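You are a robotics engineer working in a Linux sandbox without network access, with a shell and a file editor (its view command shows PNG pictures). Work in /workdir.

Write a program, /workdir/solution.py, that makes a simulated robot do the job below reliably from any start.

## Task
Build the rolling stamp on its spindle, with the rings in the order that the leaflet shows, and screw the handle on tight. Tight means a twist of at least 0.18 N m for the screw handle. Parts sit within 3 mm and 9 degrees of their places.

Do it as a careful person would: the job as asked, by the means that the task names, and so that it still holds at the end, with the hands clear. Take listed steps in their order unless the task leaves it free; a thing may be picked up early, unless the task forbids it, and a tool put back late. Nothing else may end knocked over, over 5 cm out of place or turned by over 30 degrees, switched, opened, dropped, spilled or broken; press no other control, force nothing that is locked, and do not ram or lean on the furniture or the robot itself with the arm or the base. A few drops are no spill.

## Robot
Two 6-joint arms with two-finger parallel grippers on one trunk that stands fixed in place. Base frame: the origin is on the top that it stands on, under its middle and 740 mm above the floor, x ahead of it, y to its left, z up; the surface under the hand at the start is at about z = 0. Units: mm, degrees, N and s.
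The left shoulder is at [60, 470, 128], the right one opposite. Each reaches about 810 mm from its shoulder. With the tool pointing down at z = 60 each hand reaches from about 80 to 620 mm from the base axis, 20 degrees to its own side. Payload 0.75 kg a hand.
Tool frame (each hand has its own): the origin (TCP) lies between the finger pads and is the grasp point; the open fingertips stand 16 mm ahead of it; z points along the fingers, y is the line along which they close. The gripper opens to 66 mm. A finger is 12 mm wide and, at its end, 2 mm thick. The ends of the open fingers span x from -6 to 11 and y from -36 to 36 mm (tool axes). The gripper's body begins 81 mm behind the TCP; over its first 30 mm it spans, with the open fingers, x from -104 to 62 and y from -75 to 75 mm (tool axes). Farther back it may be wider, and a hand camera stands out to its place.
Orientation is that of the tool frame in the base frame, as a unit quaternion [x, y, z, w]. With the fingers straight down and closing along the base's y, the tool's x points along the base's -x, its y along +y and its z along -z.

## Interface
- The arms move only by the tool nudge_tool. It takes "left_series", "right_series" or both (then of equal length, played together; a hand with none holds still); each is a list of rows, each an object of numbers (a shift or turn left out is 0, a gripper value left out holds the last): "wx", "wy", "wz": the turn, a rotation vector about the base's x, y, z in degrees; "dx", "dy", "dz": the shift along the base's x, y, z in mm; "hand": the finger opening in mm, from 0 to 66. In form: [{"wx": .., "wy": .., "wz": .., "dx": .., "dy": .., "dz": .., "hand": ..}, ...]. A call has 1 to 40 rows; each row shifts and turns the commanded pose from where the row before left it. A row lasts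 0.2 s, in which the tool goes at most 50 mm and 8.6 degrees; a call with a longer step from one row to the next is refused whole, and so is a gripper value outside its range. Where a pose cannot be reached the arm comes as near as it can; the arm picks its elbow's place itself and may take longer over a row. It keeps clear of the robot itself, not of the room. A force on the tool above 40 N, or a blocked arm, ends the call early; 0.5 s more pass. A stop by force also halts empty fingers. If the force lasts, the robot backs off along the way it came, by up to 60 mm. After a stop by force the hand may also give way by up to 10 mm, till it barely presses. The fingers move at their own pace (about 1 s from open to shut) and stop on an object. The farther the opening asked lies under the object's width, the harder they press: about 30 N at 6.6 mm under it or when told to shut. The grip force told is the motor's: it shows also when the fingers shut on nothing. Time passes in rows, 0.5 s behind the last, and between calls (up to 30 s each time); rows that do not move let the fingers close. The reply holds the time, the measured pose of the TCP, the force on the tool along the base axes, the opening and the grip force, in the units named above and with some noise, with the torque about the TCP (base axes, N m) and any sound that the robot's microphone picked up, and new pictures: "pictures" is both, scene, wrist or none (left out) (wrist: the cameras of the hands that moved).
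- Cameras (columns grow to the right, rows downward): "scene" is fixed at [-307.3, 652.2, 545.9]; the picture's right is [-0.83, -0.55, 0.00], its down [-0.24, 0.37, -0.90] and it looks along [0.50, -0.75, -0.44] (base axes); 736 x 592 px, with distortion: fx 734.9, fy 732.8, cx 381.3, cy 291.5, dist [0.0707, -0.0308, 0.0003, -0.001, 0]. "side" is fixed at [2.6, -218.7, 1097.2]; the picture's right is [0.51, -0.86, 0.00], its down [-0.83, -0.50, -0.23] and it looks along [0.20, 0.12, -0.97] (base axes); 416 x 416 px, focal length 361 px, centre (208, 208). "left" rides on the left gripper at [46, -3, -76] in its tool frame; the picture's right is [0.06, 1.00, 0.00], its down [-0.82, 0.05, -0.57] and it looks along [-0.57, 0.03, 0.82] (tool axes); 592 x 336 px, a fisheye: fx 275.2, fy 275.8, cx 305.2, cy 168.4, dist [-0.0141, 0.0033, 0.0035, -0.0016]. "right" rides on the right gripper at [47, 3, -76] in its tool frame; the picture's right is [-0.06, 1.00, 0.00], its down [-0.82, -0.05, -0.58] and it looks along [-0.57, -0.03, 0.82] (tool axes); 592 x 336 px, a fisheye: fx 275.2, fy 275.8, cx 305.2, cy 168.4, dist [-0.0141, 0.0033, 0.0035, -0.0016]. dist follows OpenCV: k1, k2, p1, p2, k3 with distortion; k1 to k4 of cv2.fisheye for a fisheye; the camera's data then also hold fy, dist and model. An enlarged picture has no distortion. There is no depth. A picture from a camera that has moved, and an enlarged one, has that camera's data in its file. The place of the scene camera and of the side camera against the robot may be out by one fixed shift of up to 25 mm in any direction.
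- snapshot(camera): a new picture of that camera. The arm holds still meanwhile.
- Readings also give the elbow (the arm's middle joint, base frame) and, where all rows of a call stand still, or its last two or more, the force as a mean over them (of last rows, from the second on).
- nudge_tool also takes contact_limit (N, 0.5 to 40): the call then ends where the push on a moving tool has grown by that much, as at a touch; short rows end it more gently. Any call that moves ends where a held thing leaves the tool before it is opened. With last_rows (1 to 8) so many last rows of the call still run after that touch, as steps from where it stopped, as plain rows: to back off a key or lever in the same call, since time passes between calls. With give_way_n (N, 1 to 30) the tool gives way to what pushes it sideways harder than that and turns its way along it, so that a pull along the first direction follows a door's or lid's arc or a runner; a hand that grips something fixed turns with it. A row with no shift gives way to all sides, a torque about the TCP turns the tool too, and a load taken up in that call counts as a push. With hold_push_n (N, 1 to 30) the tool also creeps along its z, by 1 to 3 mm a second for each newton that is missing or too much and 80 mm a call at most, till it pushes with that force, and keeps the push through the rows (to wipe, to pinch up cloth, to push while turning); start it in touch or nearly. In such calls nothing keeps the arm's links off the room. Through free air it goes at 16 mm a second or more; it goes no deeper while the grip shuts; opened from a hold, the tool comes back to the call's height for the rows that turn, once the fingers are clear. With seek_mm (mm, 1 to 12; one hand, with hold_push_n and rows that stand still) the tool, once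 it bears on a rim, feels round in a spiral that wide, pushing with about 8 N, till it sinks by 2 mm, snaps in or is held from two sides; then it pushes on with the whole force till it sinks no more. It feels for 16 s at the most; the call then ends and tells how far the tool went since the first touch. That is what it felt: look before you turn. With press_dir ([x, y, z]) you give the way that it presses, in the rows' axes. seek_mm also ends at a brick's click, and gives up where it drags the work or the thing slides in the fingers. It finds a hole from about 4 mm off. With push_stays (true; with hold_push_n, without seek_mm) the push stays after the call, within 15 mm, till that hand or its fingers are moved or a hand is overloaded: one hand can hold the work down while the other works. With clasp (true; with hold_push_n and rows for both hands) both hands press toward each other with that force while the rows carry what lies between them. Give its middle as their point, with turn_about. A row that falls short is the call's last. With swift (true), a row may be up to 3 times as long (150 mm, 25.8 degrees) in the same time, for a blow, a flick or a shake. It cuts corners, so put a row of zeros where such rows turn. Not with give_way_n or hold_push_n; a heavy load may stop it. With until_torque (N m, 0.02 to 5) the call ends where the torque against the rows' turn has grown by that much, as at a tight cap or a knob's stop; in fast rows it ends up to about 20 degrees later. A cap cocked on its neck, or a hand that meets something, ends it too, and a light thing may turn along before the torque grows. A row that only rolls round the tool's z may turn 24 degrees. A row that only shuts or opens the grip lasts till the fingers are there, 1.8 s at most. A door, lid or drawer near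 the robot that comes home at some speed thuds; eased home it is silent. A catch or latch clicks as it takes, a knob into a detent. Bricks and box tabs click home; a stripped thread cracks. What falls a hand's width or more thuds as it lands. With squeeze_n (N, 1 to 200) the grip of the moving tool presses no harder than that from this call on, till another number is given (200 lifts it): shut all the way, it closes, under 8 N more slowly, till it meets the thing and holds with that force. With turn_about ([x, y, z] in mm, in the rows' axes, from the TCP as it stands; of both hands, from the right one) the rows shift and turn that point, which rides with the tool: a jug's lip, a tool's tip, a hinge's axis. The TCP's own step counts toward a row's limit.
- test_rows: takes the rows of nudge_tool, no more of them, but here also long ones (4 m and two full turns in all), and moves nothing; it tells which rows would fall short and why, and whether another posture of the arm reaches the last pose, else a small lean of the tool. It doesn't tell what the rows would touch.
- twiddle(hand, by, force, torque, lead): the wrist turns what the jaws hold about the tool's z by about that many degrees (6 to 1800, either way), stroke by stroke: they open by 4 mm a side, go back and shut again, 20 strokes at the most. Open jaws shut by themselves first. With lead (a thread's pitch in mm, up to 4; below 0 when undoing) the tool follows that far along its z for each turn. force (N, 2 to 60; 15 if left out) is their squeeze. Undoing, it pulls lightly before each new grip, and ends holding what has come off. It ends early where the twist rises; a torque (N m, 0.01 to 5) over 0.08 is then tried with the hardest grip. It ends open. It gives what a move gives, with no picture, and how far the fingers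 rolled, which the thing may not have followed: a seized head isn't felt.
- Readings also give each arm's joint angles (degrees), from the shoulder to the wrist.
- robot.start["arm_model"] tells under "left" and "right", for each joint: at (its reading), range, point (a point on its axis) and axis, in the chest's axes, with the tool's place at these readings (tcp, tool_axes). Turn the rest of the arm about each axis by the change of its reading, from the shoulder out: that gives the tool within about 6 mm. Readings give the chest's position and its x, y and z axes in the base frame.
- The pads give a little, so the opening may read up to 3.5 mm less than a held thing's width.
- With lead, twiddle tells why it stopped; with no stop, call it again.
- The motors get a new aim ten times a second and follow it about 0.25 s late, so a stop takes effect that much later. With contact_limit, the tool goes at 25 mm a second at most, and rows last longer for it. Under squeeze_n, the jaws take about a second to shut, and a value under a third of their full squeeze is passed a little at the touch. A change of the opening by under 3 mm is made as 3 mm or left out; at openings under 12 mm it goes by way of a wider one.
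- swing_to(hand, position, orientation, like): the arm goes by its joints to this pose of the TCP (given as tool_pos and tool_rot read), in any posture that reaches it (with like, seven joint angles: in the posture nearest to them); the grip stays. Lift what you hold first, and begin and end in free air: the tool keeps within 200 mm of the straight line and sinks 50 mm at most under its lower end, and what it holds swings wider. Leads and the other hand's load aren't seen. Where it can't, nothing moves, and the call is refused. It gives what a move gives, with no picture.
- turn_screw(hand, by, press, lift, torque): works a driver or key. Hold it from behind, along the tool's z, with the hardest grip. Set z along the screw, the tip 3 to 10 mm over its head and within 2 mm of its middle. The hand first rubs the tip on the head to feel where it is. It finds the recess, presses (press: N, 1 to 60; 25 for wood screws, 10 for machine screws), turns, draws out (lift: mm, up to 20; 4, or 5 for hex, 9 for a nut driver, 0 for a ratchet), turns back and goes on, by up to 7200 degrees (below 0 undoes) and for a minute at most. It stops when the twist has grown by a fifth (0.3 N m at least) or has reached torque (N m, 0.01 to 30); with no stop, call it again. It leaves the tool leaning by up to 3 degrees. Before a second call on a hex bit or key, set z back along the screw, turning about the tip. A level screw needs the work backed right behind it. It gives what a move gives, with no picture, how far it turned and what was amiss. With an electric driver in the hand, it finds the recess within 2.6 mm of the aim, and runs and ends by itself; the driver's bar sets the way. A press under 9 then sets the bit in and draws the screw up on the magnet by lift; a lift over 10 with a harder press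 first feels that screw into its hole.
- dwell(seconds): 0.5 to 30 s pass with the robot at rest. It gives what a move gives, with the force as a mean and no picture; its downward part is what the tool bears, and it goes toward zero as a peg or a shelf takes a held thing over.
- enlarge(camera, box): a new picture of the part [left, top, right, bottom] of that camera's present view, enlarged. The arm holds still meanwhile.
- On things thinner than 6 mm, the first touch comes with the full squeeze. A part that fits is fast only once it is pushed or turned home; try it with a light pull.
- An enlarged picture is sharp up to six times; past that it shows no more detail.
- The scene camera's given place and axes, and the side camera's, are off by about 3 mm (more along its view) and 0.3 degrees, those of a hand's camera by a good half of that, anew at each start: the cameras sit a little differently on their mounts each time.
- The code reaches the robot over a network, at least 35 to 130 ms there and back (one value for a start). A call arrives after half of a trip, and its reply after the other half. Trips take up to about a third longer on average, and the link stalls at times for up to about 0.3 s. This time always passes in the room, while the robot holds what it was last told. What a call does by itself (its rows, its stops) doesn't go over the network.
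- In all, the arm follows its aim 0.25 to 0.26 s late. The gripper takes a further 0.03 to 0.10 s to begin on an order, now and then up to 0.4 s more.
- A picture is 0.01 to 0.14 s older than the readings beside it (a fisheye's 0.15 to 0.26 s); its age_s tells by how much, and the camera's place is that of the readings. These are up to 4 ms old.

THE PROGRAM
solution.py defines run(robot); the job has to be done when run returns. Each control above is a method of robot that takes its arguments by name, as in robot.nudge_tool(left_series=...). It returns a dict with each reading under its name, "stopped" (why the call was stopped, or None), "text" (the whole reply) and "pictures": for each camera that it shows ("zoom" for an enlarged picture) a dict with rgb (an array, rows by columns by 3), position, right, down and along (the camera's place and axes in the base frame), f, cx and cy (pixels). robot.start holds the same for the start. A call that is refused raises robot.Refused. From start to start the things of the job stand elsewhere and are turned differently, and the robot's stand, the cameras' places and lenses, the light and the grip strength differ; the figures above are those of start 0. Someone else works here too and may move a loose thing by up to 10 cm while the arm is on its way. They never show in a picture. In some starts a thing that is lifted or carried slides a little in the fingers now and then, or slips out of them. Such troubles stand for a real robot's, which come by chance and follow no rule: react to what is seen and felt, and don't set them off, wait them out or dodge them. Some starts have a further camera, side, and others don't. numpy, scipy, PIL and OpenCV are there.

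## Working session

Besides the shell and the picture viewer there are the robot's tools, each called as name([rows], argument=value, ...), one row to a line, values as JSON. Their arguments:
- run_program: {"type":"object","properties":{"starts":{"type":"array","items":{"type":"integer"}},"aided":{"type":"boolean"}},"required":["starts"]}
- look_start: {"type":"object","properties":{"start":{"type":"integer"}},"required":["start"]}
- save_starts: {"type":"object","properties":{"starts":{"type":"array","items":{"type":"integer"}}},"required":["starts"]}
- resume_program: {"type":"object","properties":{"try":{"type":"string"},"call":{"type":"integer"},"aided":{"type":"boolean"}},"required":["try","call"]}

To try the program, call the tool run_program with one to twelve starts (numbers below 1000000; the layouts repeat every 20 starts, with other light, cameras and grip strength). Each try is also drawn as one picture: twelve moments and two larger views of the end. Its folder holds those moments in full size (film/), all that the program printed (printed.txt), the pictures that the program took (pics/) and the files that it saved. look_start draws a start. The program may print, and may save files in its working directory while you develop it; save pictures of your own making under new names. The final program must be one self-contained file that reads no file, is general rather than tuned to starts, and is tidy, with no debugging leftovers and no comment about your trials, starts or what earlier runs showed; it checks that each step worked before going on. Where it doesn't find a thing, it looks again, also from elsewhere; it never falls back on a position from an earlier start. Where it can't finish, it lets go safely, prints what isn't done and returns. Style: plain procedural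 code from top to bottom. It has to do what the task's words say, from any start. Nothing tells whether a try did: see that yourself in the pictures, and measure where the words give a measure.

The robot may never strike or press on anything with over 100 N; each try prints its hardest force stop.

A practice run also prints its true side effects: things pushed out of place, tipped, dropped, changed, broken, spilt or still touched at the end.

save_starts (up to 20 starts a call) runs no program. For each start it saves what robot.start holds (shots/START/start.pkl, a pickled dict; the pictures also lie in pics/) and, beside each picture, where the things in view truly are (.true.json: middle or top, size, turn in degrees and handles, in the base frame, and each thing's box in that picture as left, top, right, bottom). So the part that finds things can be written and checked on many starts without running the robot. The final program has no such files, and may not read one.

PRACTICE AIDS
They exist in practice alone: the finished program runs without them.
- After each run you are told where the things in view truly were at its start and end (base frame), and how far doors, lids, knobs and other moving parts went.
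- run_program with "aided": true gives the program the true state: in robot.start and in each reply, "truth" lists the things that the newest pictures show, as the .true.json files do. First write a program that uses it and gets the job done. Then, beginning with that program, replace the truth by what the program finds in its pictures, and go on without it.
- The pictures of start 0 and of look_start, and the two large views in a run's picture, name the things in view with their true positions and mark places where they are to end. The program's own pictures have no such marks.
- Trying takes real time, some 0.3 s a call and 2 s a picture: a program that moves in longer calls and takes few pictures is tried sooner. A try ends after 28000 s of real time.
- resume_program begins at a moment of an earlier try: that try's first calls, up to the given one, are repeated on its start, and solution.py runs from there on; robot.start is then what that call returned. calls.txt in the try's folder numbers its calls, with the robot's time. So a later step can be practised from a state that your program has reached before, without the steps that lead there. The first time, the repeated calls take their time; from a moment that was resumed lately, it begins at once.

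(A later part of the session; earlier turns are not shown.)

```bash
cd /workdir && ls && wc -l src/* dev/* && cat src/00_head.py src/10_geom.py src/20_motion.py
```

```text
__pycache__
build.sh
dev
layouts.txt
pics
runs
shots
solution.py
src
start0
v
      55 src/00_head.py
     157 src/10_geom.py
     236 src/20_motion.py
     234 src/30_vision.py
     264 src/40_survey.py
     304 src/50_discs.py
      31 src/dbg.py
       1 dev/D.pkl
      13 dev/an1.py
   77676 dev/an2.pkl
      41 dev/an2.py
      25 dev/an3.py
      16 dev/an4.py
      18 dev/an5.py
      45 dev/base.py
      10 dev/chk1.py
      14 dev/chk2.py
      20 dev/e1.py
      33 dev/e2.py
      25 dev/e3.py
      95 dev/lib0.py
     126 dev/lib1.py
     517 dev/obs.pkl
      13 dev/s1.py
      29 dev/s2.py
      13 dev/s3.py
       7 dev/sh.py
      15 dev/sheet.py
       8 dev/t1.py
      10 dev/t10.py
      15 dev/t2.py
      35 dev/t3.py
      18 dev/t4.py
      15 dev/t5.py
      28 dev/t6.py
      19 dev/t7.py
      11 dev/t8.py
      50 dev/t9.py
      67 dev/views.py
   80309 total
"""Build the rolling stamp: rings and spacers in the leaflet's order, then the screw handle.

Both hand cameras survey the table, which also calibrates the arms. Every part is
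measured again before it is gripped, in the hand, and after it has been let go.
Lengths are in mm and angles in degrees; poses are 4 x 4 matrices in the base frame.
"""
import itertools

import cv2
import numpy as np
from scipy.optimize import least_squares
from scipy.spatial.transform import Rotation

HANDS = ("left", "right")
UP = np.array([0.0, 0.0, 1.0])

# The parts, about their middles. A rim is (z, radius, sides), a solid or wall (from z, to z,
# radius, sides); a round one has 0 sides, and a hexagon's radius goes to its flats.
HUES = {"red": 2, "orange": 26, "yellow": 48, "green": 122, "blue": 221, "purple": 274}
RING = {"radius": 24.0, "height": 14.0, "width": 50.0, "bore": (7.45, 6), "solid": [(-7, 7, 24, 0)],
        "rims": [(7, 24, 0), (7, 7.45, 6)]}
SPACER = {"radius": 18.0, "height": 8.0, "width": 35.0, "bore": (8.7, 0), "solid": [(-4, 4, 18, 0)],
          "rims": [(4, 18, 0), (4, 8.7, 0), (-4, 18, 0), (-4, 8.7, 0)]}
HANDLE = {"radius": 22.0, "height": 66.0, "width": 26.0, "solid": [(-33, -27, 22, 0), (-27, 33, 13, 6)],
          "rims": [(-33, 22, 0), (-27, 22, 0), (31, 13, 6)], "walls": [(-33, -27, 22, 0), (-27, 31, 13, 6)]}

# The work board, and the heights on the spindle that stands in it.
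BOARD_TOP = 9.0
BOARD_FROM_SPINDLE = np.array([[-120.0, -330.0], [200.0, 330.0]])
STAND_RADIUS, STAND_TOP, FOOT_RADIUS = 43.0, 49.0, 50.0
SEAT_TOP, SHAFT_TOP, STUD_TOP = 79.0, 203.0, 215.0
STAND = {"solid": [(9, 13, 50, 0), (13, 49, 43, 0), (49, 73, 13, 6), (73, 79, 22, 0), (79, 203, 7, 6)],
         "rims": [(13, 50, 0), (49, 43, 0), (79, 22, 0)], "walls": [(13, 49, 43, 0)]}
TIP = {"solid": [(-130, -20, 7, 6), (-20, -12, 5, 6), (-12, -1, 3, 0)],   # the shaft, from the stud's top
       "rims": [(-12, 5.1, 6), (-0.9, 3, 0)], "walls": [(-70, -20, 7, 6), (-12, -1, 3, 0)]}

# The edges of the open fingers as the hand's camera sees them, in the tool frame.
FINGERS = {"lines": [np.array(line) * [1, side, 1] for side in (-1, 1) for line in (
    [(7.8, 33, 16.65), (-2.15, 33, 16.65)], [(-2.15, 33, 16.65), (-6.35, 33, -8)], [(7.8, 34.5, 16.65), (12.65, 42, -5)])]}

# The arms: half the dead band of each joint, and the usual in-hand tilt of the tool.
PLAY = np.array([0.25, 0.65, 0.5, 0.3, 0.35, 0.2])
TILT = 30.0

# The survey's views, as over_table() takes them.
VIEWS = [(10, 240, 280, 65, -25), (20, 180, 260, -20, -20), (45, 380, 300, -70, -25), (75, 440, 300, -75, 5),
         (90, 450, 280, -75, -20), (100, 230, 260, 25, -25), (100, 280, 280, 80, -25), (85, 430, 260, 35, 30),
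         (55, 410, 260, 45, -20), (35, 450, 260, 80, 25)]
TABLE_MIDDLE, TABLE_HALF = np.array([220.0, 0.0, 18.0]), (340, 460)


class Failed(Exception):
    """A step that could not be done."""


# ---------------------------------------------------------------- geometry

def norm(v):
    return np.linalg.norm(v, axis=-1)


def unit(v):
    v = np.asarray(v, float)
    return v / np.maximum(norm(v), 1e-12)[..., None]


def wrap(angle, period=360.0):
    return (angle + period / 2) % period - period / 2


def heading(angle):
    """Level unit vector(s) at this angle from the x axis."""
    a = np.radians(angle)
    return np.stack([np.cos(a), np.sin(a), np.zeros_like(a)], -1)


def bearing(v):
    return np.degrees(np.arctan2(v[..., 1], v[..., 0]))


def between(a, b):
    return np.degrees(np.arccos(np.clip(unit(a) @ unit(b), -1, 1)))


def turn(vector):
    return Rotation.from_rotvec(np.array(vector, float), degrees=True).as_matrix()


def turn_of(R):
    return Rotation.from_matrix(R).as_rotvec(degrees=True)


def pose(R=np.eye(3), p=(0, 0, 0)):
    T = np.zeros(np.shape(R)[:-2] + (4, 4))
    T[..., :3, :3], T[..., :3, 3], T[..., 3, 3] = R, p, 1
    return T


def inverse(T):
    return np.linalg.inv(T)


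def carry(T, points):
    return np.asarray(points, float) @ T[:3, :3].T + T[:3, 3]


def shifted(T, by):
    return pose(T[..., :3, :3], T[..., :3, 3] + by)


def moved(T, change):
    """T shifted by change[:3] and turned about its own origin by change[3:], in base axes."""
    return pose(turn(change[3:]) @ T[:3, :3], T[:3, 3] + change[:3])


def moved_about(point, change):
    """The motion that shifts a point by change[:3] and turns about it by change[3:]."""
    return moved(pose(p=point), change) @ pose(p=-point)


def spun(angle):
    return pose(turn([0, 0, angle]))


def tipped_onto(a, b):
    """The smallest rotation that takes direction a to direction b."""
    return turn(unit(np.cross(a, b)) * between(a, b))


def tool_axes(yaw, tilt):
    """Fingers down, leaning out along yaw by tilt, with the camera behind them."""
    return turn([0, 0, yaw]) @ turn([0, -tilt, 0]) @ np.diag([-1.0, 1.0, -1.0])


def straight(A, B, step=30.0, angle=6.0):
    """Poses on the straight way from A to B, without A."""
    d, w = B[:3, 3] - A[:3, 3], turn_of(B[:3, :3] @ A[:3, :3].T)
    n = int(max(1, np.ceil(norm(d) / step), np.ceil(norm(w) / angle)))
    return [pose(turn(w * k / n) @ A[:3, :3], A[:3, 3] + d * k / n) for k in range(1, n + 1)]


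# ---------------------------------------------------------------- arm kinematics

def make_arm(start, hand):
    """Link sizes from the arm model. Joints are counted alike on both arms."""
    model, used = start["arm_model"][hand], [0, 1, 3, 4, 5, 6]
    point = np.array(model["point"])[used]
    mirror = np.sign(model["axis"][0][2])
    upper = point[2] - point[1]
    out = upper @ heading(mirror * model["at"][0])
    return {
        "hand": hand,
        "signs": np.array([mirror, 1, 1, mirror, 1, mirror]),
        "shoulder": point[1] + UP * start["chest position"][2],
        "lengths": (norm(upper), norm(point[4] - point[2]), norm(model["tcp"] - point[4])),
        "bend": np.degrees(np.arctan2(out, upper[2])) - model["at"][1],
        "offset": np.zeros(6),   # true joint angles less their readings
        "base": np.eye(4),       # how the whole arm stands off its nominal place
        "mount": np.eye(4),      # how the camera sits off its nominal place, in the tool frame
        "by_fingers": np.eye(4), # the same, as the sight of the fingers alone tells it
        "errors": np.zeros(18),  # offset, mount and base, as adjust() counts them
        "free": None,            # the pixels that the open fingers leave free
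        "slack": np.zeros(6),    # where in its dead band each joint's aim lies, -1 to 1
        "held": None,            # the part in the hand, with its pose in the tool frame
    }


def links(arm, q):
    """Elbow, wrist and tool pose at the joint angles q (one set or many)."""
    q = np.asarray(q, float)
    upper, fore, hand = arm["lengths"]
    lean = np.radians(q[..., 1] + arm["bend"])[..., None]
    elbow = arm["shoulder"] + upper * (np.sin(lean) * heading(q[..., 0]) + np.cos(lean) * UP)
    F = Rotation.from_euler("ZY", np.stack([q[..., 0], q[..., 1] + q[..., 2]], -1), degrees=True).as_matrix()
    R = F @ Rotation.from_euler("ZYZ", q[..., 3:], degrees=True).as_matrix()
    wrist = elbow + fore * F[..., 2]
    return carry(arm["base"], elbow), carry(arm["base"], wrist), arm["base"] @ pose(R, wrist + hand * R[..., 2])


def forward(arm, q):
    return links(arm, q)[2]


def joints_for(arm, T):
    """Joint angles for the tool pose(s) T, elbow up; a pose out of reach gives a straight arm."""
    upper, fore, hand = arm["lengths"]
    T = inverse(arm["base"]) @ T
    v = T[..., :3, 3] - hand * T[..., :3, 2] - arm["shoulder"]
    d = norm(v)
    at_shoulder = np.degrees(np.arccos(np.clip((upper ** 2 + d ** 2 - fore ** 2) / (2 * upper * d), -1, 1)))
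    at_elbow = np.degrees(np.arccos(np.clip((d ** 2 - upper ** 2 - fore ** 2) / (2 * upper * fore), -1, 1)))
    swing = bearing(v)
    lean = np.degrees(np.arccos(v[..., 2] / d)) - at_shoulder
    F = Rotation.from_euler("ZY", np.stack([swing, lean + at_elbow], -1), degrees=True).as_matrix()
    W = np.swapaxes(F, -1, -2) @ T[..., :3, :3]
    wrist = np.degrees([np.arctan2(W[..., 1, 2], W[..., 0, 2]), np.arccos(np.clip(W[..., 2, 2], -1, 1)),
                        np.arctan2(W[..., 2, 1], -W[..., 2, 0])])
    return np.stack([swing, lean - arm["bend"], at_elbow + arm["bend"], *wrist], -1)


def joint_room(arm, q):
    """Degrees left to the nearest joint limit or awkward posture.

    The upper arm may not lean back far over the table's ends, where a wall can stand.
    """
    q = np.asarray(q, float)
    back = 300 * np.sin(np.radians(-q[..., 1])) * np.abs(np.sin(np.radians(q[..., 0])))
    return np.min([140 - np.abs(q[..., 0]), q[..., 1] + 45, 66 - q[..., 1], q[..., 2] - 24, 165 - q[..., 2],
                   125 - np.abs(q[..., 3]), q[..., 4] - 14, 123 - q[..., 4], 171 - np.abs(q[..., 5]),
                   (62 - back) / 2], axis=0)


# ---------------------------------------------------------------- clearance

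def hand_spheres(arm, opening, ignore):
    """Spheres (x, y, z, radius) in the tool frame round the fingers, the gripper and its load."""
    finger = [(2.5, 1.5, 9, 6), (2, 5, -4, 8), (0, 11, -20, 13), (0, 18, -42, 19), (0, 20, -65, 20)]
    spheres = [(x, side * (opening / 2 + y), z, r) for side in (-1, 1) for x, y, z, r in finger]
    spheres += [(0, y, -103, 26) for y in (-54, -27, 0, 27, 54)]
    spheres += [(48, 0, -82, 16), (-87, 0, -116, 31), (-45, 0, -130, 20), (0, 0, -150, 35), (0, 0, -200, 38)]
    if arm["held"] and "held" not in ignore:
        spheres += [(*place[:4],) for place in bulk(arm["held"])]
    return np.array(spheres, float)


def posts(world, ignore=()):
    """Everything that stands on the table, as upright cylinders (x, y, radius, top)."""
    found = [(0, 0, 52, 52), (0, 0, 40, 115)]
    found += [(60, y, r, top) for y in (-470, 470) for r, top in ((104, 22), (78, 85), (55, 150))]
    if "spindle" in world:
        x, y = world["spindle"]
        found += [(x, y, FOOT_RADIUS, 14), (x, y, STAND_RADIUS, STAND_TOP)]
        found += [(x, y, 26, world["top"])] * ("stack" not in ignore) + [(x, y, 9, STUD_TOP)] * ("shaft" not in ignore)
    for part in world["loose"]:
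        if not any(part is other for other in ignore):
            found += [(x, y, r, z + rise) for x, y, z, r, rise in bulk(part)]
    return np.array(found, float)


def bulk(part):
    """Upright cylinders (x, y, z, radius, half height) round a loose part."""
    T, shape = part["pose"], part["shape"]
    if shape is HANDLE:
        return [(*carry(T, [0, 0, z]), r, r) for z, r in ((-30, 22), (-8, 16), (8, 16), (22, 16))]
    lean = np.hypot(T[0, 2], T[1, 2])
    return [(*T[:3, 3], shape["radius"] + 1.5, shape["height"] / 2 + shape["radius"] * lean)]


def on_board(world, points):
    """How far inside the board's rim these points lie (below 0: outside)."""
    local = (np.asarray(points)[..., :2] - world["spindle"]) @ turn([0, 0, world["yaw"]])[:2, :2]
    return np.minimum(local - BOARD_FROM_SPINDLE[0], BOARD_FROM_SPINDLE[1] - local).min(-1)


def ahead_of_board(world, points):
    """How far beyond the board's far edge, toward the leaflet, these points lie."""
    return (points[..., :2] - world["spindle"]) @ heading(world["yaw"])[:2] - BOARD_FROM_SPINDLE[1, 0]


def clearance(world, arm, q, opening=66.0, ignore=()):
    """The smallest gap between the arm and the room, for each set of joint angles."""
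    elbow, wrist, T = links(arm, np.atleast_2d(q))
    spheres = hand_spheres(arm, opening, ignore)
    P = np.einsum("nij,sj->nsi", T[:, :3, :3], spheres[:, :3]) + T[:, None, :3, 3]
    P = np.concatenate([P, elbow[:, None] + (wrist - elbow)[:, None] * np.linspace(0, 0.85, 7)[:, None]], 1)
    radius = np.r_[spheres[:, 3], [32] * 7]
    things = posts(world, ignore)
    out = norm(P[:, :, None, :2] - things[:, :2]) - things[:, 2]
    over = P[:, :, None, 2] - things[:, 3]
    gap = np.where((out > 0) & (over > 0), np.hypot(out, over), np.maximum(out, over)).min(-1)
    pole = unit([-210, 0, 650])
    from_foot = P - [0, 0, 110]
    gap = np.minimum(gap, norm(from_foot - np.maximum(from_foot @ pole, 0)[..., None] * pole) - 24)
    floor = P[..., 2].copy()
    if "spindle" in world:
        floor -= BOARD_TOP * (on_board(world, P) > -radius)
        gap = np.minimum(gap, (12 - ahead_of_board(world, P) + 0.5 * P[..., 2]) * 0.89)
    else:
        floor -= STUD_TOP
    if "floor" in ignore:
        floor[:, np.flatnonzero(spheres[:, 2] > -30)] = 1e3
    return (np.minimum(gap, floor) - radius).min(-1)


# ---------------------------------------------------------------- moving

def call(bot, control, **arguments):
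    bot["reply"] = getattr(bot["robot"], control)(**arguments)
    return bot["reply"]


def reading(bot, arm, name):
    return bot["reply"][f"{arm['hand']}_{name}"]


def joints_now(bot, arm):
    """The true joint angles, as far as the calibration knows them."""
    T = pose(Rotation.from_quat(reading(bot, arm, "tool_rot")).as_matrix(), reading(bot, arm, "tool_pos"))
    return joints_for(arm, arm["base"] @ T) + arm["offset"]


def tool_now(bot, arm):
    return forward(arm, joints_now(bot, arm))


def send(bot, arm, aims, rest=0, **options):
    """Shift the arm's aim along these joint angles, from the first ones. Returns why it stopped."""
    aims = inverse(arm["base"]) @ forward(arm, np.array(aims) - arm["offset"])
    rows, A = [], aims[0]
    for aim in aims[1:]:
        for B in straight(A, aim, 48, 8.3):
            step = np.r_[B[:3, 3] - A[:3, 3], turn_of(B[:3, :3] @ A[:3, :3].T)]
            rows.append(dict(zip(("dx", "dy", "dz", "wx", "wy", "wz"), step.tolist())))
            A = B
    rows += [{"dx": 0.0}] * rest
    for first in range(0, len(rows), 40):
        stopped = call(bot, "nudge_tool", **{arm["hand"] + "_series": rows[first:first + 40]}, **options)["stopped"]
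        if stopped:
            note("STOP", stopped)  #DBG
            arm["slack"] = np.zeros(6)
            return stopped
    return None


def follow(bot, arm, path, rest=1, **options):
    """Go through these joint angles, aiming ahead of each joint by its dead band."""
    q = joints_now(bot, arm)
    aims = [q + PLAY * arm["slack"]]
    for goal in path:
        arm["slack"] = np.clip(arm["slack"] + 2.5 * (goal - q) / PLAY, -1, 1)
        aims.append(goal + PLAY * arm["slack"])
        q = goal
    return send(bot, arm, aims, rest, **options)


def slide(bot, arm, T, step=20.0, **options):
    """Move the tool straight to T."""
    return follow(bot, arm, joints_for(arm, np.array(straight(tool_now(bot, arm), T, step, 5))), **options)


def settle(bot, arm, T, level=0.8, height=1.2, tries=10):
    """Work the tool onto T against the joints' friction. Returns whether it got there."""
    goal = joints_for(arm, T)
    for attempt in range(tries + 1):
        q = joints_now(bot, arm)
        now = forward(arm, q)
        miss = now[:3, 3] - T[:3, 3]
        if norm(miss[:2]) < level and abs(miss[2]) < height and norm(turn_of(now[:3, :3] @ T[:3, :3].T)) < 1:
            note("   settled", attempt, miss)  #DBG
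            return True
        if attempt == tries:
            note("   unsettled", miss)  #DBG
            return False
        error = goal - q
        take_up = np.minimum(np.abs(np.sign(error) - arm["slack"]), 0.7) * PLAY
        step = 0.6 * error + np.sign(error) * np.minimum(take_up, 4 * np.maximum(np.abs(error) - 0.05, 0))
        if send(bot, arm, [q, q + step]):
            return False
        moved = joints_now(bot, arm) - q
        arm["slack"] = np.where(np.abs(moved) > 0.12, np.sign(moved),
                                np.clip(arm["slack"] + (step - moved) / PLAY, -1, 1))


def fingers(bot, arm, opening, **options):
    """Open or shut the fingers. Returns the opening that they came to."""
    call(bot, "nudge_tool", **{arm["hand"] + "_series": [{"hand": float(opening)}]}, **options)
    return reading(bot, arm, "opening")


def swept(arm, corners, step, angle):
    """Joint angles along straight lines through the corners, eased at both ends."""
    fine = np.concatenate([np.linspace(a, b, 30, endpoint=False) for a, b in zip(corners, corners[1:])] + [corners[-1:]])
    T = forward(arm, fine)
    turns = norm(turn_of(T[1:, :3, :3] @ np.swapaxes(T[:-1, :3, :3], 1, 2)))
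    cost = np.r_[0, np.cumsum(np.max([norm(np.diff(T[:, :3, 3], axis=0)) / step, turns / angle,
                                      np.abs(np.diff(fine, axis=0)).max(1) / (2 * angle)], axis=0) + 1e-9)]
    count = int(np.ceil(cost[-1])) + 2
    pace = np.cumsum(np.minimum(np.minimum(np.arange(count) + 1, count - np.arange(count)), 2.5))
    return np.stack([np.interp(pace / pace[-1] * cost[-1], cost, joint) for joint in fine.T], -1)


def route(world, arm, start, goal, opening):
    """The shortest of a few ways from start to goal that keeps clear of the room."""
    def raised(q):
        """Postures above q, also drawn in toward the shoulder or pushed out from it."""
        T = forward(arm, q)
        moves = [UP * up + heading(q[0]) * out for up in (50, 110, 180, 250) for out in (0, -70, 60, -150, 130)]
        poses = np.array([shifted(T, move) for move in moves if T[2, 3] + move[2] < 380])
        return [p for p in (joints_for(arm, poses) if len(poses) else []) if joint_room(arm, p) > 0]

    def is_clear(a, b):
        key = (a.tobytes(), b.tobytes())
        if key not in checked:
            path = np.linspace(a, b, int(np.abs(b - a).max() / 1.5) + 3)
            places = forward(arm, path)[:, :3, 3]
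            needed = np.min([np.full(len(path), 28.0)] + [gap - 2 + 0.12 * norm(places - p) for p, gap in ends], axis=0)
            checked[key] = (np.all(clearance(world, arm, path, opening) > needed)
                            and joint_room(arm, path).min() > min(joint_room(arm, [start, goal]).min(), 0) - 3)
        return checked[key]

    checked = {}
    ends = [(forward(arm, q)[:3, 3], clearance(world, arm, q, opening)[0]) for q in (start, goal)]
    first, last = raised(start), raised(goal)
    ways = [[]] + [[q] for q in first + last] + [[a, b] for a in first for b in last]
    ways = [np.array([start, *way, goal]) for way in ways]
    for way in sorted(ways, key=lambda w: norm(np.diff(w, axis=0) * [1, 1, 1, 0.4, 0.4, 0.2]).sum() + 8 * len(w)):
        if all(is_clear(a, b) for a, b in zip(way, way[1:])):
            return way
    raise Failed("no clear way for the %s arm" % arm["hand"])


def travel(bot, world, arm, T):
    """Take the tool to T through free air."""
    way = route(world, arm, joints_now(bot, arm), joints_for(arm, T), reading(bot, arm, "opening"))
    stopped = follow(bot, arm, swept(arm, way, 30 if arm["held"] else 40, 7.5), rest=2)
    if stopped:
        raise Failed(f"the {arm['hand']} arm was stopped on its way: {stopped}")


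def over_table(arm, swing, reach, height, yaw, tilt):
    """A tool pose given from the shoulder; swing and yaw count toward the table's middle."""
    side = arm["signs"][0]
    place = arm["shoulder"] * [1, 1, 0] + heading(side * swing) * reach + UP * height
    return pose(tool_axes(side * (swing + yaw), tilt), place)


def park(bot, world, arm):
    T = over_table(arm, 12, 300, 300, 0, 0)
    if np.abs(joints_now(bot, arm) - joints_for(arm, T)).max() > 6:
        travel(bot, world, arm, T)


def make_way(bot, world, arm):
    """Park the other arm."""
    park(bot, world, bot["arms"][arm["hand"] == "left"])


def strain(world, arm, poses, opening=66.0, ignore=(), margin=4.0):
    """How awkward each of these tool poses is: 0 is at ease, inf is not possible."""
    q = joints_for(arm, poses)
    room = joint_room(arm, q)
    cost = np.full(room.shape, np.inf)
    if (room > 2).any():
        gap = clearance(world, arm, q[room > 2], opening, ignore)
        cost[room > 2] = np.where(gap > margin, np.maximum(margin + 14 - gap, 0) ** 2 / 6, np.inf)
    return cost + np.maximum(25 - room, 0) ** 2 / 20 + np.abs(q[..., 3]) / 12
```

```bash
cd /workdir && cat src/30_vision.py src/40_survey.py
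```

```text
# ---------------------------------------------------------------- pictures

def photo(bot, arm, box=None):
    """A picture from the hand's camera, or an enlarged part of its view."""
    if box is None:
        picture = dict(bot["robot"].snapshot(camera=arm["hand"])["pictures"][arm["hand"]])
    else:
        picture = dict(bot["robot"].enlarge(camera=arm["hand"], box=box)["pictures"]["zoom"])
    u, _, vt = np.linalg.svd(np.c_[picture["right"], picture["down"], picture["along"]])
    joints = joints_now(bot, arm) - arm["offset"]
    picture.update(arm=arm, joints=joints, rgb=np.asarray(picture["rgb"], np.float32),
                   on_tool=inverse(forward(arm, joints)) @ arm["base"] @ pose(u @ vt, picture["position"]))
    picture["free"] = arm["free"] if box is None else None
    if box is None:
        arm["lens"] = picture
    return picture


def close_up(bot, arm, point, radius):
    """An enlarged picture of what lies within radius of this point."""
    view = dict(arm["lens"], joints=joints_now(bot, arm) - arm["offset"])
    half = np.clip(view["f"] * radius / norm(point - camera(view)[:3, 3]), 50, 150)
    size = np.array(view["rgb"].shape[1::-1])
    corner = np.clip(pixels(view, point) - half, 0, size - 2 * half)
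    return photo(bot, arm, [int(v) for v in (*corner, *(corner + 2 * half))])


def camera(picture):
    arm = picture["arm"]
    return forward(arm, picture["joints"] + arm["offset"]) @ arm["mount"] @ picture["on_tool"]


def pixels(picture, points, eye=None):
    """Where these points of the base frame lie in the picture."""
    X = carry(inverse(camera(picture) if eye is None else eye), points)
    if picture.get("model") == "fisheye":
        r = np.maximum(norm(X[..., :2]), 1e-9)
        angle = np.arctan2(r, X[..., 2])
        scale = angle * np.polyval([*picture["dist"][::-1], 1], angle ** 2) / r
    else:
        scale = 1 / np.maximum(X[..., 2], 1e-3)
    return X[..., :2] * scale[..., None] * [picture["f"], picture.get("fy", picture["f"])] + [picture["cx"], picture["cy"]]


def sample(image, uv):
    """The image's values at these pixels."""
    flat = np.asarray(uv, np.float32).reshape(np.shape(uv)[0], -1, 2)
    values = cv2.remap(image, flat, None, cv2.INTER_LINEAR, borderMode=cv2.BORDER_REPLICATE)
    return values.reshape(np.shape(uv)[:-1] + image.shape[2:])


def in_view(picture, uv):
    """Which pixels lie in the picture and not on the open fingers."""
    height, width = picture["rgb"].shape[:2]
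    inside = (uv[..., 0] > 1) & (uv[..., 0] < width - 2) & (uv[..., 1] > 1) & (uv[..., 1] < height - 2)
    return inside if picture["free"] is None else inside & (sample(picture["free"], uv) > 0.99)


def grid(centre, half, step):
    """Points of a level plane round centre; rows go along x and columns along y."""
    x, y = np.meshgrid(np.arange(-half[0], half[0], step), np.arange(-half[1], half[1], step), indexing="ij")
    return np.stack([x, y, 0 * x], -1) + centre


def from_above(picture, points):
    """The colours that the picture shows at these points, and where it shows any."""
    uv = pixels(picture, points)
    steep = unit(camera(picture)[:3, 3] - points)[..., 2] > 0.3
    return sample(picture["rgb"], uv), in_view(picture, uv) & steep


def hue_of(rgb):
    """Hue in degrees, saturation from 0 to 1 and value from 0 to 255."""
    rgb = np.asarray(rgb, np.float32)
    return np.moveaxis(cv2.cvtColor(rgb.reshape(1, -1, 3), cv2.COLOR_RGB2HSV).reshape(rgb.shape), -1, 0)


# ---------------------------------------------------------------- outlines

def girth(points, sides):
    """Distance from the z axis; for a hexagon with corners along x, counted across the flats."""
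    if not sides:
        return norm(points[..., :2])
    return np.abs(points @ heading(np.array([30.0, 90.0, 150.0])).T).max(-1)


def rim(z, radius, sides, count=60):
    """Points on a level circle or hexagon, and its direction at each."""
    angle = (np.arange(count) + 0.5) * 360 / count
    if not sides:
        return heading(angle) * radius + UP * z, heading(angle + 90)
    angle = angle[np.abs(wrap(angle, 60)) > 5]
    return heading(angle) * (radius / girth(heading(angle), 6))[:, None] + UP * z, heading(angle // 60 * 60 + 120)


def outline(shape, eye):
    """Points on the edges of a shape that show from eye, and the edges' directions."""
    if "lines" in shape:
        steps = np.linspace(0.15, 0.85, 12)[:, None]
        edges = [(a + (b - a) * steps, np.tile(unit(b - a), (12, 1))) for a, b in shape["lines"]]
        return [np.concatenate(column) for column in zip(*edges)]
    edges = [rim(*ring) for ring in shape["rims"]]
    for low, high, radius, sides in shape.get("walls", ()):
        heights = np.linspace(low, high, int((high - low) / 2.5) + 3)[1:-1, None] * UP
        spread = np.degrees(np.arccos(min(1, radius / norm(eye[:2]))))
        angles = np.arange(0, 360, 60) if sides else bearing(eye) + np.array([-spread, spread])
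        reach = radius / np.cos(np.radians(30)) if sides else radius
        edges += [(heading(float(a)) * reach + heights, np.tile(UP, (len(heights), 1))) for a in angles]
    points, directions = [np.concatenate(column) for column in zip(*edges)]
    probes = points[:, None] + unit(eye - points)[:, None] * np.geomspace(0.6, 200, 36)[:, None]
    hidden = np.zeros(probes.shape[:2], bool)
    for low, high, radius, sides in shape["solid"]:
        hidden |= (probes[..., 2] > low + 0.05) & (probes[..., 2] < high - 0.05) & (girth(probes, sides) < radius - 0.1)
    if "bore" in shape:
        hidden &= girth(probes, shape["bore"][1]) > shape["bore"][0] + 0.1
    return points[~hidden.any(1)], directions[~hidden.any(1)]


def edges_near(picture, shape, T, reach):
    """Looks for an edge within reach mm of each outline point of the shape at T.

    Gives each edge's offset in pixels, its strength, the pixels a mm there, and how the offset
    follows the six ways in which the shape can move.
    """
    eye = camera(picture)
    points, directions = outline(shape, carry(inverse(T), eye[:3, 3]))
    X = carry(T, points)
    uv = pixels(picture, X, eye)
    seen = in_view(picture, uv) if len(uv) else np.zeros(0, bool)
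    if not seen.any():
        return np.zeros(0), np.zeros(0), np.zeros(0), np.zeros((0, 6))
    X, uv, directions = X[seen], uv[seen], directions[seen] @ T[:3, :3].T
    along = unit(pixels(picture, X + 0.1 * directions, eye) - uv)
    across = along[:, ::-1] * [1, -1]
    scale = picture["f"] / norm(X - eye[:3, 3])
    span = max(reach * np.median(scale), 1.5)
    offsets = np.arange(-np.ceil(2 * span) - 2, np.ceil(2 * span) + 2.1) / 2
    line = uv[:, None] + offsets[:, None] * across[:, None]
    colours = sum(sample(picture["rgb"], line + k * along[:, None]) for k in (-1, 0, 1)) / 3
    slope = norm(colours[:, 4:] - colours[:, :-4]) / 2
    offsets = offsets[2:-2]
    left, middle, right = slope[:, :-2], slope[:, 1:-1], slope[:, 2:]
    merit = np.sqrt(middle) * ((middle >= left) & (middle > right)) * np.exp(-(offsets[1:-1] / span) ** 2)
    rows, best = np.arange(len(uv)), merit.argmax(1)
    left, middle, right = left[rows, best], middle[rows, best], right[rows, best]
    found = offsets[best + 1] + np.clip(0.25 * (right - left) / (2 * middle - left - right + 1e-6), -0.3, 0.3)
    strength = np.where(merit[rows, best] > 0, middle, 0) * in_view(picture, uv + found[:, None] * across)
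    pull = np.stack([((pixels(picture, X + 0.1 * e, eye) - uv) * across).sum(1) / 0.1 for e in np.eye(3)], 1)
    return found, strength, scale, np.c_[pull, np.radians(np.cross(X - T[:3, 3], pull))]


def fit_outline(pictures, shape, T, leeway, reaches):
    """Fit the shape's edges to the pictures, from the pose T and with that leeway in moved().

    Returns the pose, and the share of the outline that lies on edges.
    """
    change = np.zeros(6)
    for reach in reaches:
        found = [edges_near(picture, shape, moved(T, change), reach) for picture in pictures]
        offset, strength, scale, pull = [np.concatenate(column) for column in zip(*found)]
        if len(offset) < 15:
            return T, 0.0
        step, width = np.zeros(6), np.maximum(0.35 * reach * scale, 0.6)
        for _ in range(5):
            miss = offset - pull @ step
            weight = np.minimum(strength / 12, 1) / (1 + (miss / width) ** 2) ** 2 / (2 * width) ** 2
            stiffness = np.diag(1 / np.square(leeway))
            step = np.linalg.solve((pull.T * weight) @ pull + stiffness, (pull.T * weight) @ offset - stiffness @ change)
        change += step
    on_edge = (np.abs(offset - pull @ step) < np.maximum(0.3 * scale, 0.8)) & (strength > 4)
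    return moved(T, change), on_edge.mean()


def best_spin(pictures, shape, T, spins):
    """T spun about its own axis to where its outline lies best on edges."""
    def merit(spin):
        found = [edges_near(picture, shape, T @ spun(spin), 0.8) for picture in pictures]
        return sum((np.minimum(strength, 20) * np.exp(-(offset / np.maximum(0.4 * scale, 0.7)) ** 2)).sum()
                   for offset, strength, scale, _ in found)
    return T @ spun(max(spins, key=merit))


# ---------------------------------------------------------------- rings and spacers

def band_mean(image, inner, outer, step):
    """The mean of the image over a round band, about each of its points."""
    r = norm(np.stack(np.meshgrid(*[np.arange(-int(outer / step) - 1, int(outer / step) + 2) * step] * 2), -1))
    kernel = ((r >= inner) & (r <= outer)).astype(np.float32)
    return cv2.filter2D(image, -1, kernel / kernel.sum())


def discs_in(picture, centre, half, step=1.6):
    """The rings and spacers that the picture shows within half (x, y) of centre."""
    plane = grid(centre, np.add(half, 32), step)
    rgb, shown = from_above(picture, plane)
    eye, found = camera(picture)[:3, 3], []
    for shape in (RING, SPACER):
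        bore, radius = shape["bore"][0], shape["radius"]
        band = (bore + 2.5, radius - 3, step)
        face = band_mean(rgb, *band)
        spread = np.sqrt(np.maximum(band_mean((rgb * rgb).sum(-1), *band) - (face * face).sum(-1), 0))
        contrast = np.minimum(norm(face - band_mean(rgb, 0, bore - 2.5, step)),
                              norm(face - band_mean(rgb, radius + 2, radius + 7, step)))
        hue, saturation, value = hue_of(face)
        likely = saturation > 0.3 if shape is RING else (saturation < 0.3) & (value > 90)
        score = contrast / (spread + 12) * likely * (band_mean(shown.astype(np.float32), *band) > 0.9)
        peaks = np.argwhere((score == cv2.dilate(score, np.ones((15, 15)))) & (score > 0.7))
        for i, j in sorted(peaks, key=lambda p: -score[tuple(p)])[:14]:
            start = pose(p=plane[i, j] - UP * shape["height"] / 2)
            part = measure_disc([picture], shape, start, 0.06 * norm(eye - plane[i, j]))
            part.update(name=name_of(shape, face[i, j]), colour=face[i, j], score=score[i, j])
            if part["match"] > 0.55:
                found.append(part)
    return found


def measure_disc(pictures, shape, T, leeway, lean=12.0):
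    """Fit a ring or spacer near the pose T, with the turn of a ring's hexagon."""
    loose = [leeway] * 3 + [lean, lean, 10.0]
    top = {**shape, "rims": shape["rims"][:2]}
    rounded = {**shape, "rims": [shape["rims"][0], (shape["height"] / 2, 1.03 * shape["bore"][0], 0)]}
    T, _ = fit_outline(pictures, rounded, T, loose, (5, 3.5, 2.5))
    if shape is RING:
        T = best_spin(pictures, shape, T, range(0, 60, 10))
    T, match = fit_outline(pictures, top, T, loose, (2, 1.3, 0.8, 0.8))
    return {"shape": shape, "pose": T, "match": match}


def name_of(shape, colour):
    if shape is SPACER:
        return "spacer"
    return min(HUES, key=lambda name: abs(wrap(hue_of(colour)[0] - HUES[name])))


# ---------------------------------------------------------------- survey and calibration

def find_fingers(arm, pictures):
    """Find the open fingers, the one thing that is dark in all pictures, and from them the camera's mount."""
    brightest = dict(pictures[0], rgb=np.sort([p["rgb"] for p in pictures], axis=0)[-3:].mean(0), free=None)
    tool = forward(arm, brightest["joints"] + arm["offset"])
    fits = [fit_outline([brightest], FINGERS, tool @ pose(p=(x, 0, z)), [3, 3, 3, 0.2, 0.2, 0.2], (3, 3, 2, 1.2, 0.6, 0.6))
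            for x, z in ((0, 0), (-2.5, 4), (2.5, -4), (2.5, 3), (-2.5, -3))]
    seen, match = max(fits, key=lambda fit: fit[1])
    note("fingers", match, (inverse(tool) @ seen)[:3, 3])  #DBG
    if match > 0.7:
        arm["mount"] = arm["by_fingers"] = inverse(seen) @ tool @ arm["mount"]
    light = brightest["rgb"].max(-1)
    arm["free"] = cv2.erode((light > 0.55 * np.median(light[:80, 150:450])).astype(np.float32), np.ones((5, 5)))
    for picture in pictures:
        picture["free"] = arm["free"]


def top_of(part):
    return carry(part["pose"], UP * part["shape"]["height"] / 2)


def sightings(picture, centre=TABLE_MIDDLE, half=TABLE_HALF):
    """The sure finds of discs_in(), each with its line of sight in the camera's frame."""
    found = [part for part in discs_in(picture, centre, half) if part["score"] > 1.5 and part["match"] > 0.7]
    for part in found:
        part.update(picture=picture, ray=unit(carry(inverse(camera(picture)), top_of(part))))
    return found


def alike(a, b):
    """Whether two finds can be the same part."""
    return a["shape"] is b["shape"] and (a["shape"] is SPACER
                                         or abs(wrap(hue_of(a["colour"])[0] - hue_of(b["colour"])[0])) < 14)


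def gather(finds, gate):
    """Group the finds of the same part. Each group comes with the middle of the part's top."""
    groups = []
    for find in sorted(finds, key=lambda f: -(camera(f["picture"])[:3, :3] @ f["ray"])[2], reverse=True):
        eye = camera(find["picture"])
        ray = eye[:3, :3] @ find["ray"]
        place = eye[:3, 3] + ray * (BOARD_TOP / 2 + 2 + find["shape"]["height"] - eye[2, 3]) / ray[2]
        near = [(norm(np.cross(np.mean(places, 0) - place, ray)), k) for k, (group, places) in enumerate(groups)
                if alike(group[0], find) and not any(f["picture"] is find["picture"] for f in group)]
        if near and min(near)[0] < gate[find["shape"] is SPACER]:
            for column, item in zip(groups[min(near)[1]], (find, place)):
                column.append(item)
        else:
            groups.append(([find], [place]))
    return [(group, np.mean(places, 0)) for group, places in groups]


def adjust(arms, groups, tolerance, flat):
    """Bundle adjustment: the arms' errors and the parts' places that explain the finds.

    With flat, a part that lies about as high as the board or the table is taken to lie on it.
    """
    finds = [(k, find) for k, (group, _) in enumerate(groups) for find in group]
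    owner = np.array([k for k, _ in finds])
    side = np.array([HANDS.index(f["picture"]["arm"]["hand"]) for _, f in finds])
    joints = np.array([f["picture"]["joints"] for _, f in finds])
    on_tool = np.array([f["picture"]["on_tool"] for _, f in finds])
    rays = np.array([f["ray"] for _, f in finds])
    places = np.array([place for _, place in groups])
    heights = np.array([group[0]["shape"]["height"] for group, _ in groups])
    level = heights + np.where(places[:, 2] - heights > BOARD_TOP / 2, BOARD_TOP, 0)
    if flat:
        firmness = np.where(np.abs(places[:, 2] - level) < 2.5, 3.0, 0.1)
    else:
        level, firmness = heights + BOARD_TOP - 2, 0.25
    usual = np.array([1, 0.4, 0.5, 2.5, 1.5, 2,  0.3, 0.4, 0.3, 0.2, 0.2, 0.2,  4, 2.5, 1.5, 0.3, 0.3, 0.05] * 2)

    def corrected(arm, errors):
        return {**arm, "errors": errors, "offset": errors[:6], "base": moved_about(arm["shoulder"], errors[12:]),
                "mount": moved_about(UP * 16, errors[6:12]) @ arm["by_fingers"]}

    def misses(x):
        eyes = np.zeros((len(finds), 4, 4))
        for k, errors in enumerate(x[:36].reshape(2, 18)):
            arm = corrected(arms[k], errors)
            eyes[side == k] = forward(arm, joints[side == k] + arm["offset"]) @ arm["mount"] @ on_tool[side == k]
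        seen = np.einsum("nji,nj->ni", eyes[:, :3, :3], x[36:].reshape(-1, 3)[owner] - eyes[:, :3, 3])
        return (unit(seen) - rays) * finds[0][1]["picture"]["f"]

    def residuals(x):
        miss = misses(x)
        squared = (miss ** 2).sum(1, keepdims=True) / tolerance ** 2 + 1e-9
        robust = miss * np.sqrt(np.log1p(squared) / squared)
        return np.r_[robust.ravel() / 0.3, x[:36] / usual, (x[38::3] - level) * firmness]

    x = least_squares(residuals, np.r_[arms[0]["errors"], arms[1]["errors"], places.ravel()], max_nfev=25, ftol=1e-4).x
    for arm, errors in zip(arms, x[:36].reshape(2, 18)):
        arm.update(corrected(arm, errors))
    miss = norm(misses(x))
    if flat: note("adjust", len(groups), len(finds), "median %.2f" % np.median(miss), "out", (miss > 2).sum(), x[:18], x[18:36])  #DBG
    return [([f for (j, f), m in zip(finds, miss) if j == k and m < 2.5 * tolerance], place)
            for k, place in enumerate(x[36:].reshape(-1, 3))]


def calibrate(arms, finds):
    """Calibrate the arms on the finds. Returns the finds by part, with the middle of each part's top."""
    for gate, tolerance in (((70, 30), 8.0), ((30, 25), 3.0), ((15, 15), 1.0)):
        groups = [(group, place) for group, place in gather(finds, gate) if len(group) > 1]
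        if sum(len(group) for group, _ in groups) < 25:
            raise Failed("too few parts in sight")
        groups = adjust(arms, groups, tolerance, flat=False)
    return adjust(arms, [(group, place) for group, place in groups if len(group) > 1], 1.0, flat=True)

def mosaic(pictures, plane):
    """The median colour that the pictures show at each point of a plane (0 where none shows it)."""
    views = [from_above(picture, plane) for picture in pictures]
    ordered = np.sort([np.where(shown[..., None], rgb, 999) for rgb, shown in views], axis=0)
    middle = np.sum([shown for _, shown in views], axis=0) // 2
    return np.take_along_axis(ordered, np.minimum(middle, len(views) - 1)[None, ..., None], 0)[0] % 999


def peak(score, plane):
    return plane[np.unravel_index(score.argmax(), score.shape)]


def find_board(world, pictures):
    """Find the wooden stand that holds the spindle, and how the grey board round it is turned."""
    plane = grid(TABLE_MIDDLE * [1, 1, 0] + UP * BOARD_TOP, TABLE_HALF, 3.0)
    rgb = mosaic(pictures, plane)
    warmth = np.clip(rgb[..., 0] - rgb[..., 2], 0, 50)
    middle = peak(band_mean(warmth, 0, 46, 3.0) - band_mean(warmth, 55, 66, 3.0), plane)
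    T, match = fit_outline(pictures, STAND, pose(p=middle * [1, 1, 0]), [8, 8, 0.3, 0.1, 0.1, 0.1], (6, 4, 2, 1, 1))
    note("stand", T[:3, 3], match)  #DBG
    if match < 0.45:
        raise Failed("the spindle's stand was not found")
    world["spindle"] = T[:2, 3]
    grey = np.median(rgb[np.abs(norm(plane[..., :2] - T[:2, 3]) - 80) < 20], axis=0)
    is_grey = (norm(unit(rgb) - unit(grey)) < 0.08) & (np.abs(np.log(norm(rgb) + 1) - np.log(norm(grey))) < 0.45)
    covered = lambda yaw: (on_board({**world, "yaw": yaw}, plane[is_grey]) > 0).sum()
    world["yaw"] = max(np.arange(-90, 90, 3.0), key=covered)
    world["yaw"] = max(world["yaw"] + np.arange(-3, 3, 0.25), key=covered)


def spot_handle(world, pictures):
    """Where a dark brown thing of the handle's size lies, or None."""
    plane = grid(TABLE_MIDDLE * [1, 1, 0] + UP * 24, TABLE_HALF, 3.0)
    rgb = mosaic(pictures, plane)
    light = np.median(rgb.max(-1)[on_board(world, plane) > 0])
    hue, saturation, value = hue_of(rgb)
    brown = (np.abs(wrap(hue - 15)) < 22) & (saturation > 0.25) & (value < 0.85 * light)
    for x, y, radius, _ in posts({**world, "loose": [p for p in world["loose"] if p["shape"] is not HANDLE]}):
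        brown &= norm(plane[..., :2] - (x, y)) > radius + 8
    brown = brown.astype(np.float32)
    score = band_mean(brown, 0, 18, 3.0) - 3 * band_mean(brown, 55, 70, 3.0)
    score[ahead_of_board(world, plane) > 25] = 0
    note("handle spot", peak(score, plane), score.max())  #DBG
    return peak(score, plane) if score.max() > 0.3 else None


def survey(bot, world, arms):
    """Look over the whole table with both hands. Returns the pictures."""
    pictures = []
    for arm in arms:
        park(bot, world, arm)
    for arm in arms:
        taken = []
        for view in VIEWS:
            travel(bot, world, arm, over_table(arm, *view))
            taken.append(photo(bot, arm))
        park(bot, world, arm)
        find_fingers(arm, taken)
        pictures += taken
    return pictures


def lying_at(group, top):
    """The part that a group of finds shows, with its top's middle at top."""
    best = max(group, key=lambda find: find["match"] * unit(camera(find["picture"])[:3, 3] - top)[2])
    shape = best["shape"]
    start = pose(best["pose"][:3, :3], top - UP * shape["height"] / 2)
    part = measure_disc([find["picture"] for find in group], shape, start, 2.0)
    return {**part, "name": name_of(shape, np.median([find["colour"] for find in group], axis=0))}


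def take_stock(bot, world, arms):
    """Survey the table, calibrate the arms, and note where the spindle and the loose parts are."""
    pictures = survey(bot, world, arms)
    groups = calibrate(arms, [find for picture in pictures for find in sightings(picture)])
    find_board(world, pictures)
    world["loose"] = []
    for group, top in sorted(groups, key=lambda g: -len(g[0])):
        if len(group) > 1 and all(norm(top - top_of(part)) > 25 for part in world["loose"]):
            world["loose"].append(lying_at(group, top))
    return pictures


def look_at(bot, world, point, distance, tilts, arms, yaws=range(0, 360, 15)):
    """Bring a camera to where it sees the point just beyond the fingertips. Returns that arm."""
    R = np.array([tool_axes(yaw, tilt) for yaw in yaws for tilt in tilts])
    options = []
    for arm, extra in itertools.product(arms, (0, 40, 90, 150)):
        poses = pose(R, point - R @ (arm["lens"]["on_tool"][:3, 3] + (distance + extra) * unit([-0.3, 0, 1])))
        cost = strain(world, arm, poses, margin=16) + extra / 3
        options.append((cost.min(), arm, poses[cost.argmin()]))
    cost, arm, T = min(options, key=lambda option: option[0])
    if cost == np.inf:
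        raise Failed("no camera can be brought to look there")
    make_way(bot, world, arm)
    travel(bot, world, arm, T)
    return arm


# ---------------------------------------------------------------- the leaflet

def order_in(picture, world):
    """The rings' order, lowest first, in the leaflet's drawing of the finished stamp, or None.

    That is the one place where all six colours stand at full strength in a close, even column.
    """
    hue, saturation, value = hue_of(cv2.GaussianBlur(picture["rgb"] / paper_in(picture) * 200, (0, 0), 0.8))
    nearest = np.argmin([np.abs(wrap(hue - h)) for h in HUES.values()], axis=0)
    masks = [(nearest == k) & (np.abs(wrap(hue - h)) < 25) & (saturation > (0.62 if h < 60 else 0.42)) & (value > 35)
             for k, h in enumerate(HUES.values())]
    middle = leaflet_middle(world)
    rise = unit(heading(world["yaw"]) * 0.5 + UP * 0.87)
    up = np.diff(pixels(picture, np.array([middle, middle + rise])), axis=0)[0]
    span = 45 * norm(up)
    density = np.min([cv2.GaussianBlur(mask.astype(np.float32), (0, 0), span / 2.5) for mask in masks], axis=0)
    centre = np.array(np.unravel_index(density.argmax(), density.shape))[::-1]
    spots = [np.argwhere(mask)[:, ::-1] for mask in masks]
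    spots = [points[norm(points - centre) < span] for points in spots]
    if min(len(points) for points in spots) < 20:
        return None
    spots = np.array([np.median(points, axis=0) for points in spots])
    axis = np.linalg.svd(spots - spots.mean(0))[2][0]
    heights = (spots - spots.mean(0)) @ axis * np.sign(axis @ up)
    steps, aside = np.diff(np.sort(heights)), (spots - spots.mean(0)) @ (axis[::-1] * [1, -1])
    note("leaflet", steps / norm(up), aside / norm(up), axis @ unit(up))  #DBG
    if abs(axis @ unit(up)) < 0.8 or np.abs(steps / steps.mean() - 1).max() > 0.45 or np.abs(aside).max() > 0.7 * steps.mean():
        return None
    return [list(HUES)[k] for k in np.argsort(heights)]


def paper_in(picture):
    """The colour of the brightest large part of the picture."""
    colours = picture["rgb"][::4, ::4].reshape(-1, 3)
    low, high = np.percentile(colours.min(1), [75, 95])
    return np.median(colours[(colours.min(1) >= low) & (colours.min(1) <= high)], axis=0)


def leaflet_middle(world, aside=0.0):
    """A point of the leaflet's lower row, which leans behind the board."""
    return np.r_[world["spindle"], 65] + turn([0, 0, world["yaw"]]) @ [260, aside, 0]


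def read_leaflet(bot, world):
    """The rings' order, once two pictures of the leaflet agree on it."""
    read = []
    for aside, distance in ((-100, 330), (-50, 290), (-150, 290), (0, 330), (-100, 250), (80, 330), (-200, 330)):
        point = leaflet_middle(world, aside)
        arm = look_at(bot, world, point, distance, (35, 45), bot["arms"], world["yaw"] + np.arange(-40, 41, 10))
        order = order_in(close_up(bot, arm, point, 130), world)
        if order and order in read:
            return order
        read.append(order)
    raise Failed("the leaflet could not be read")
```

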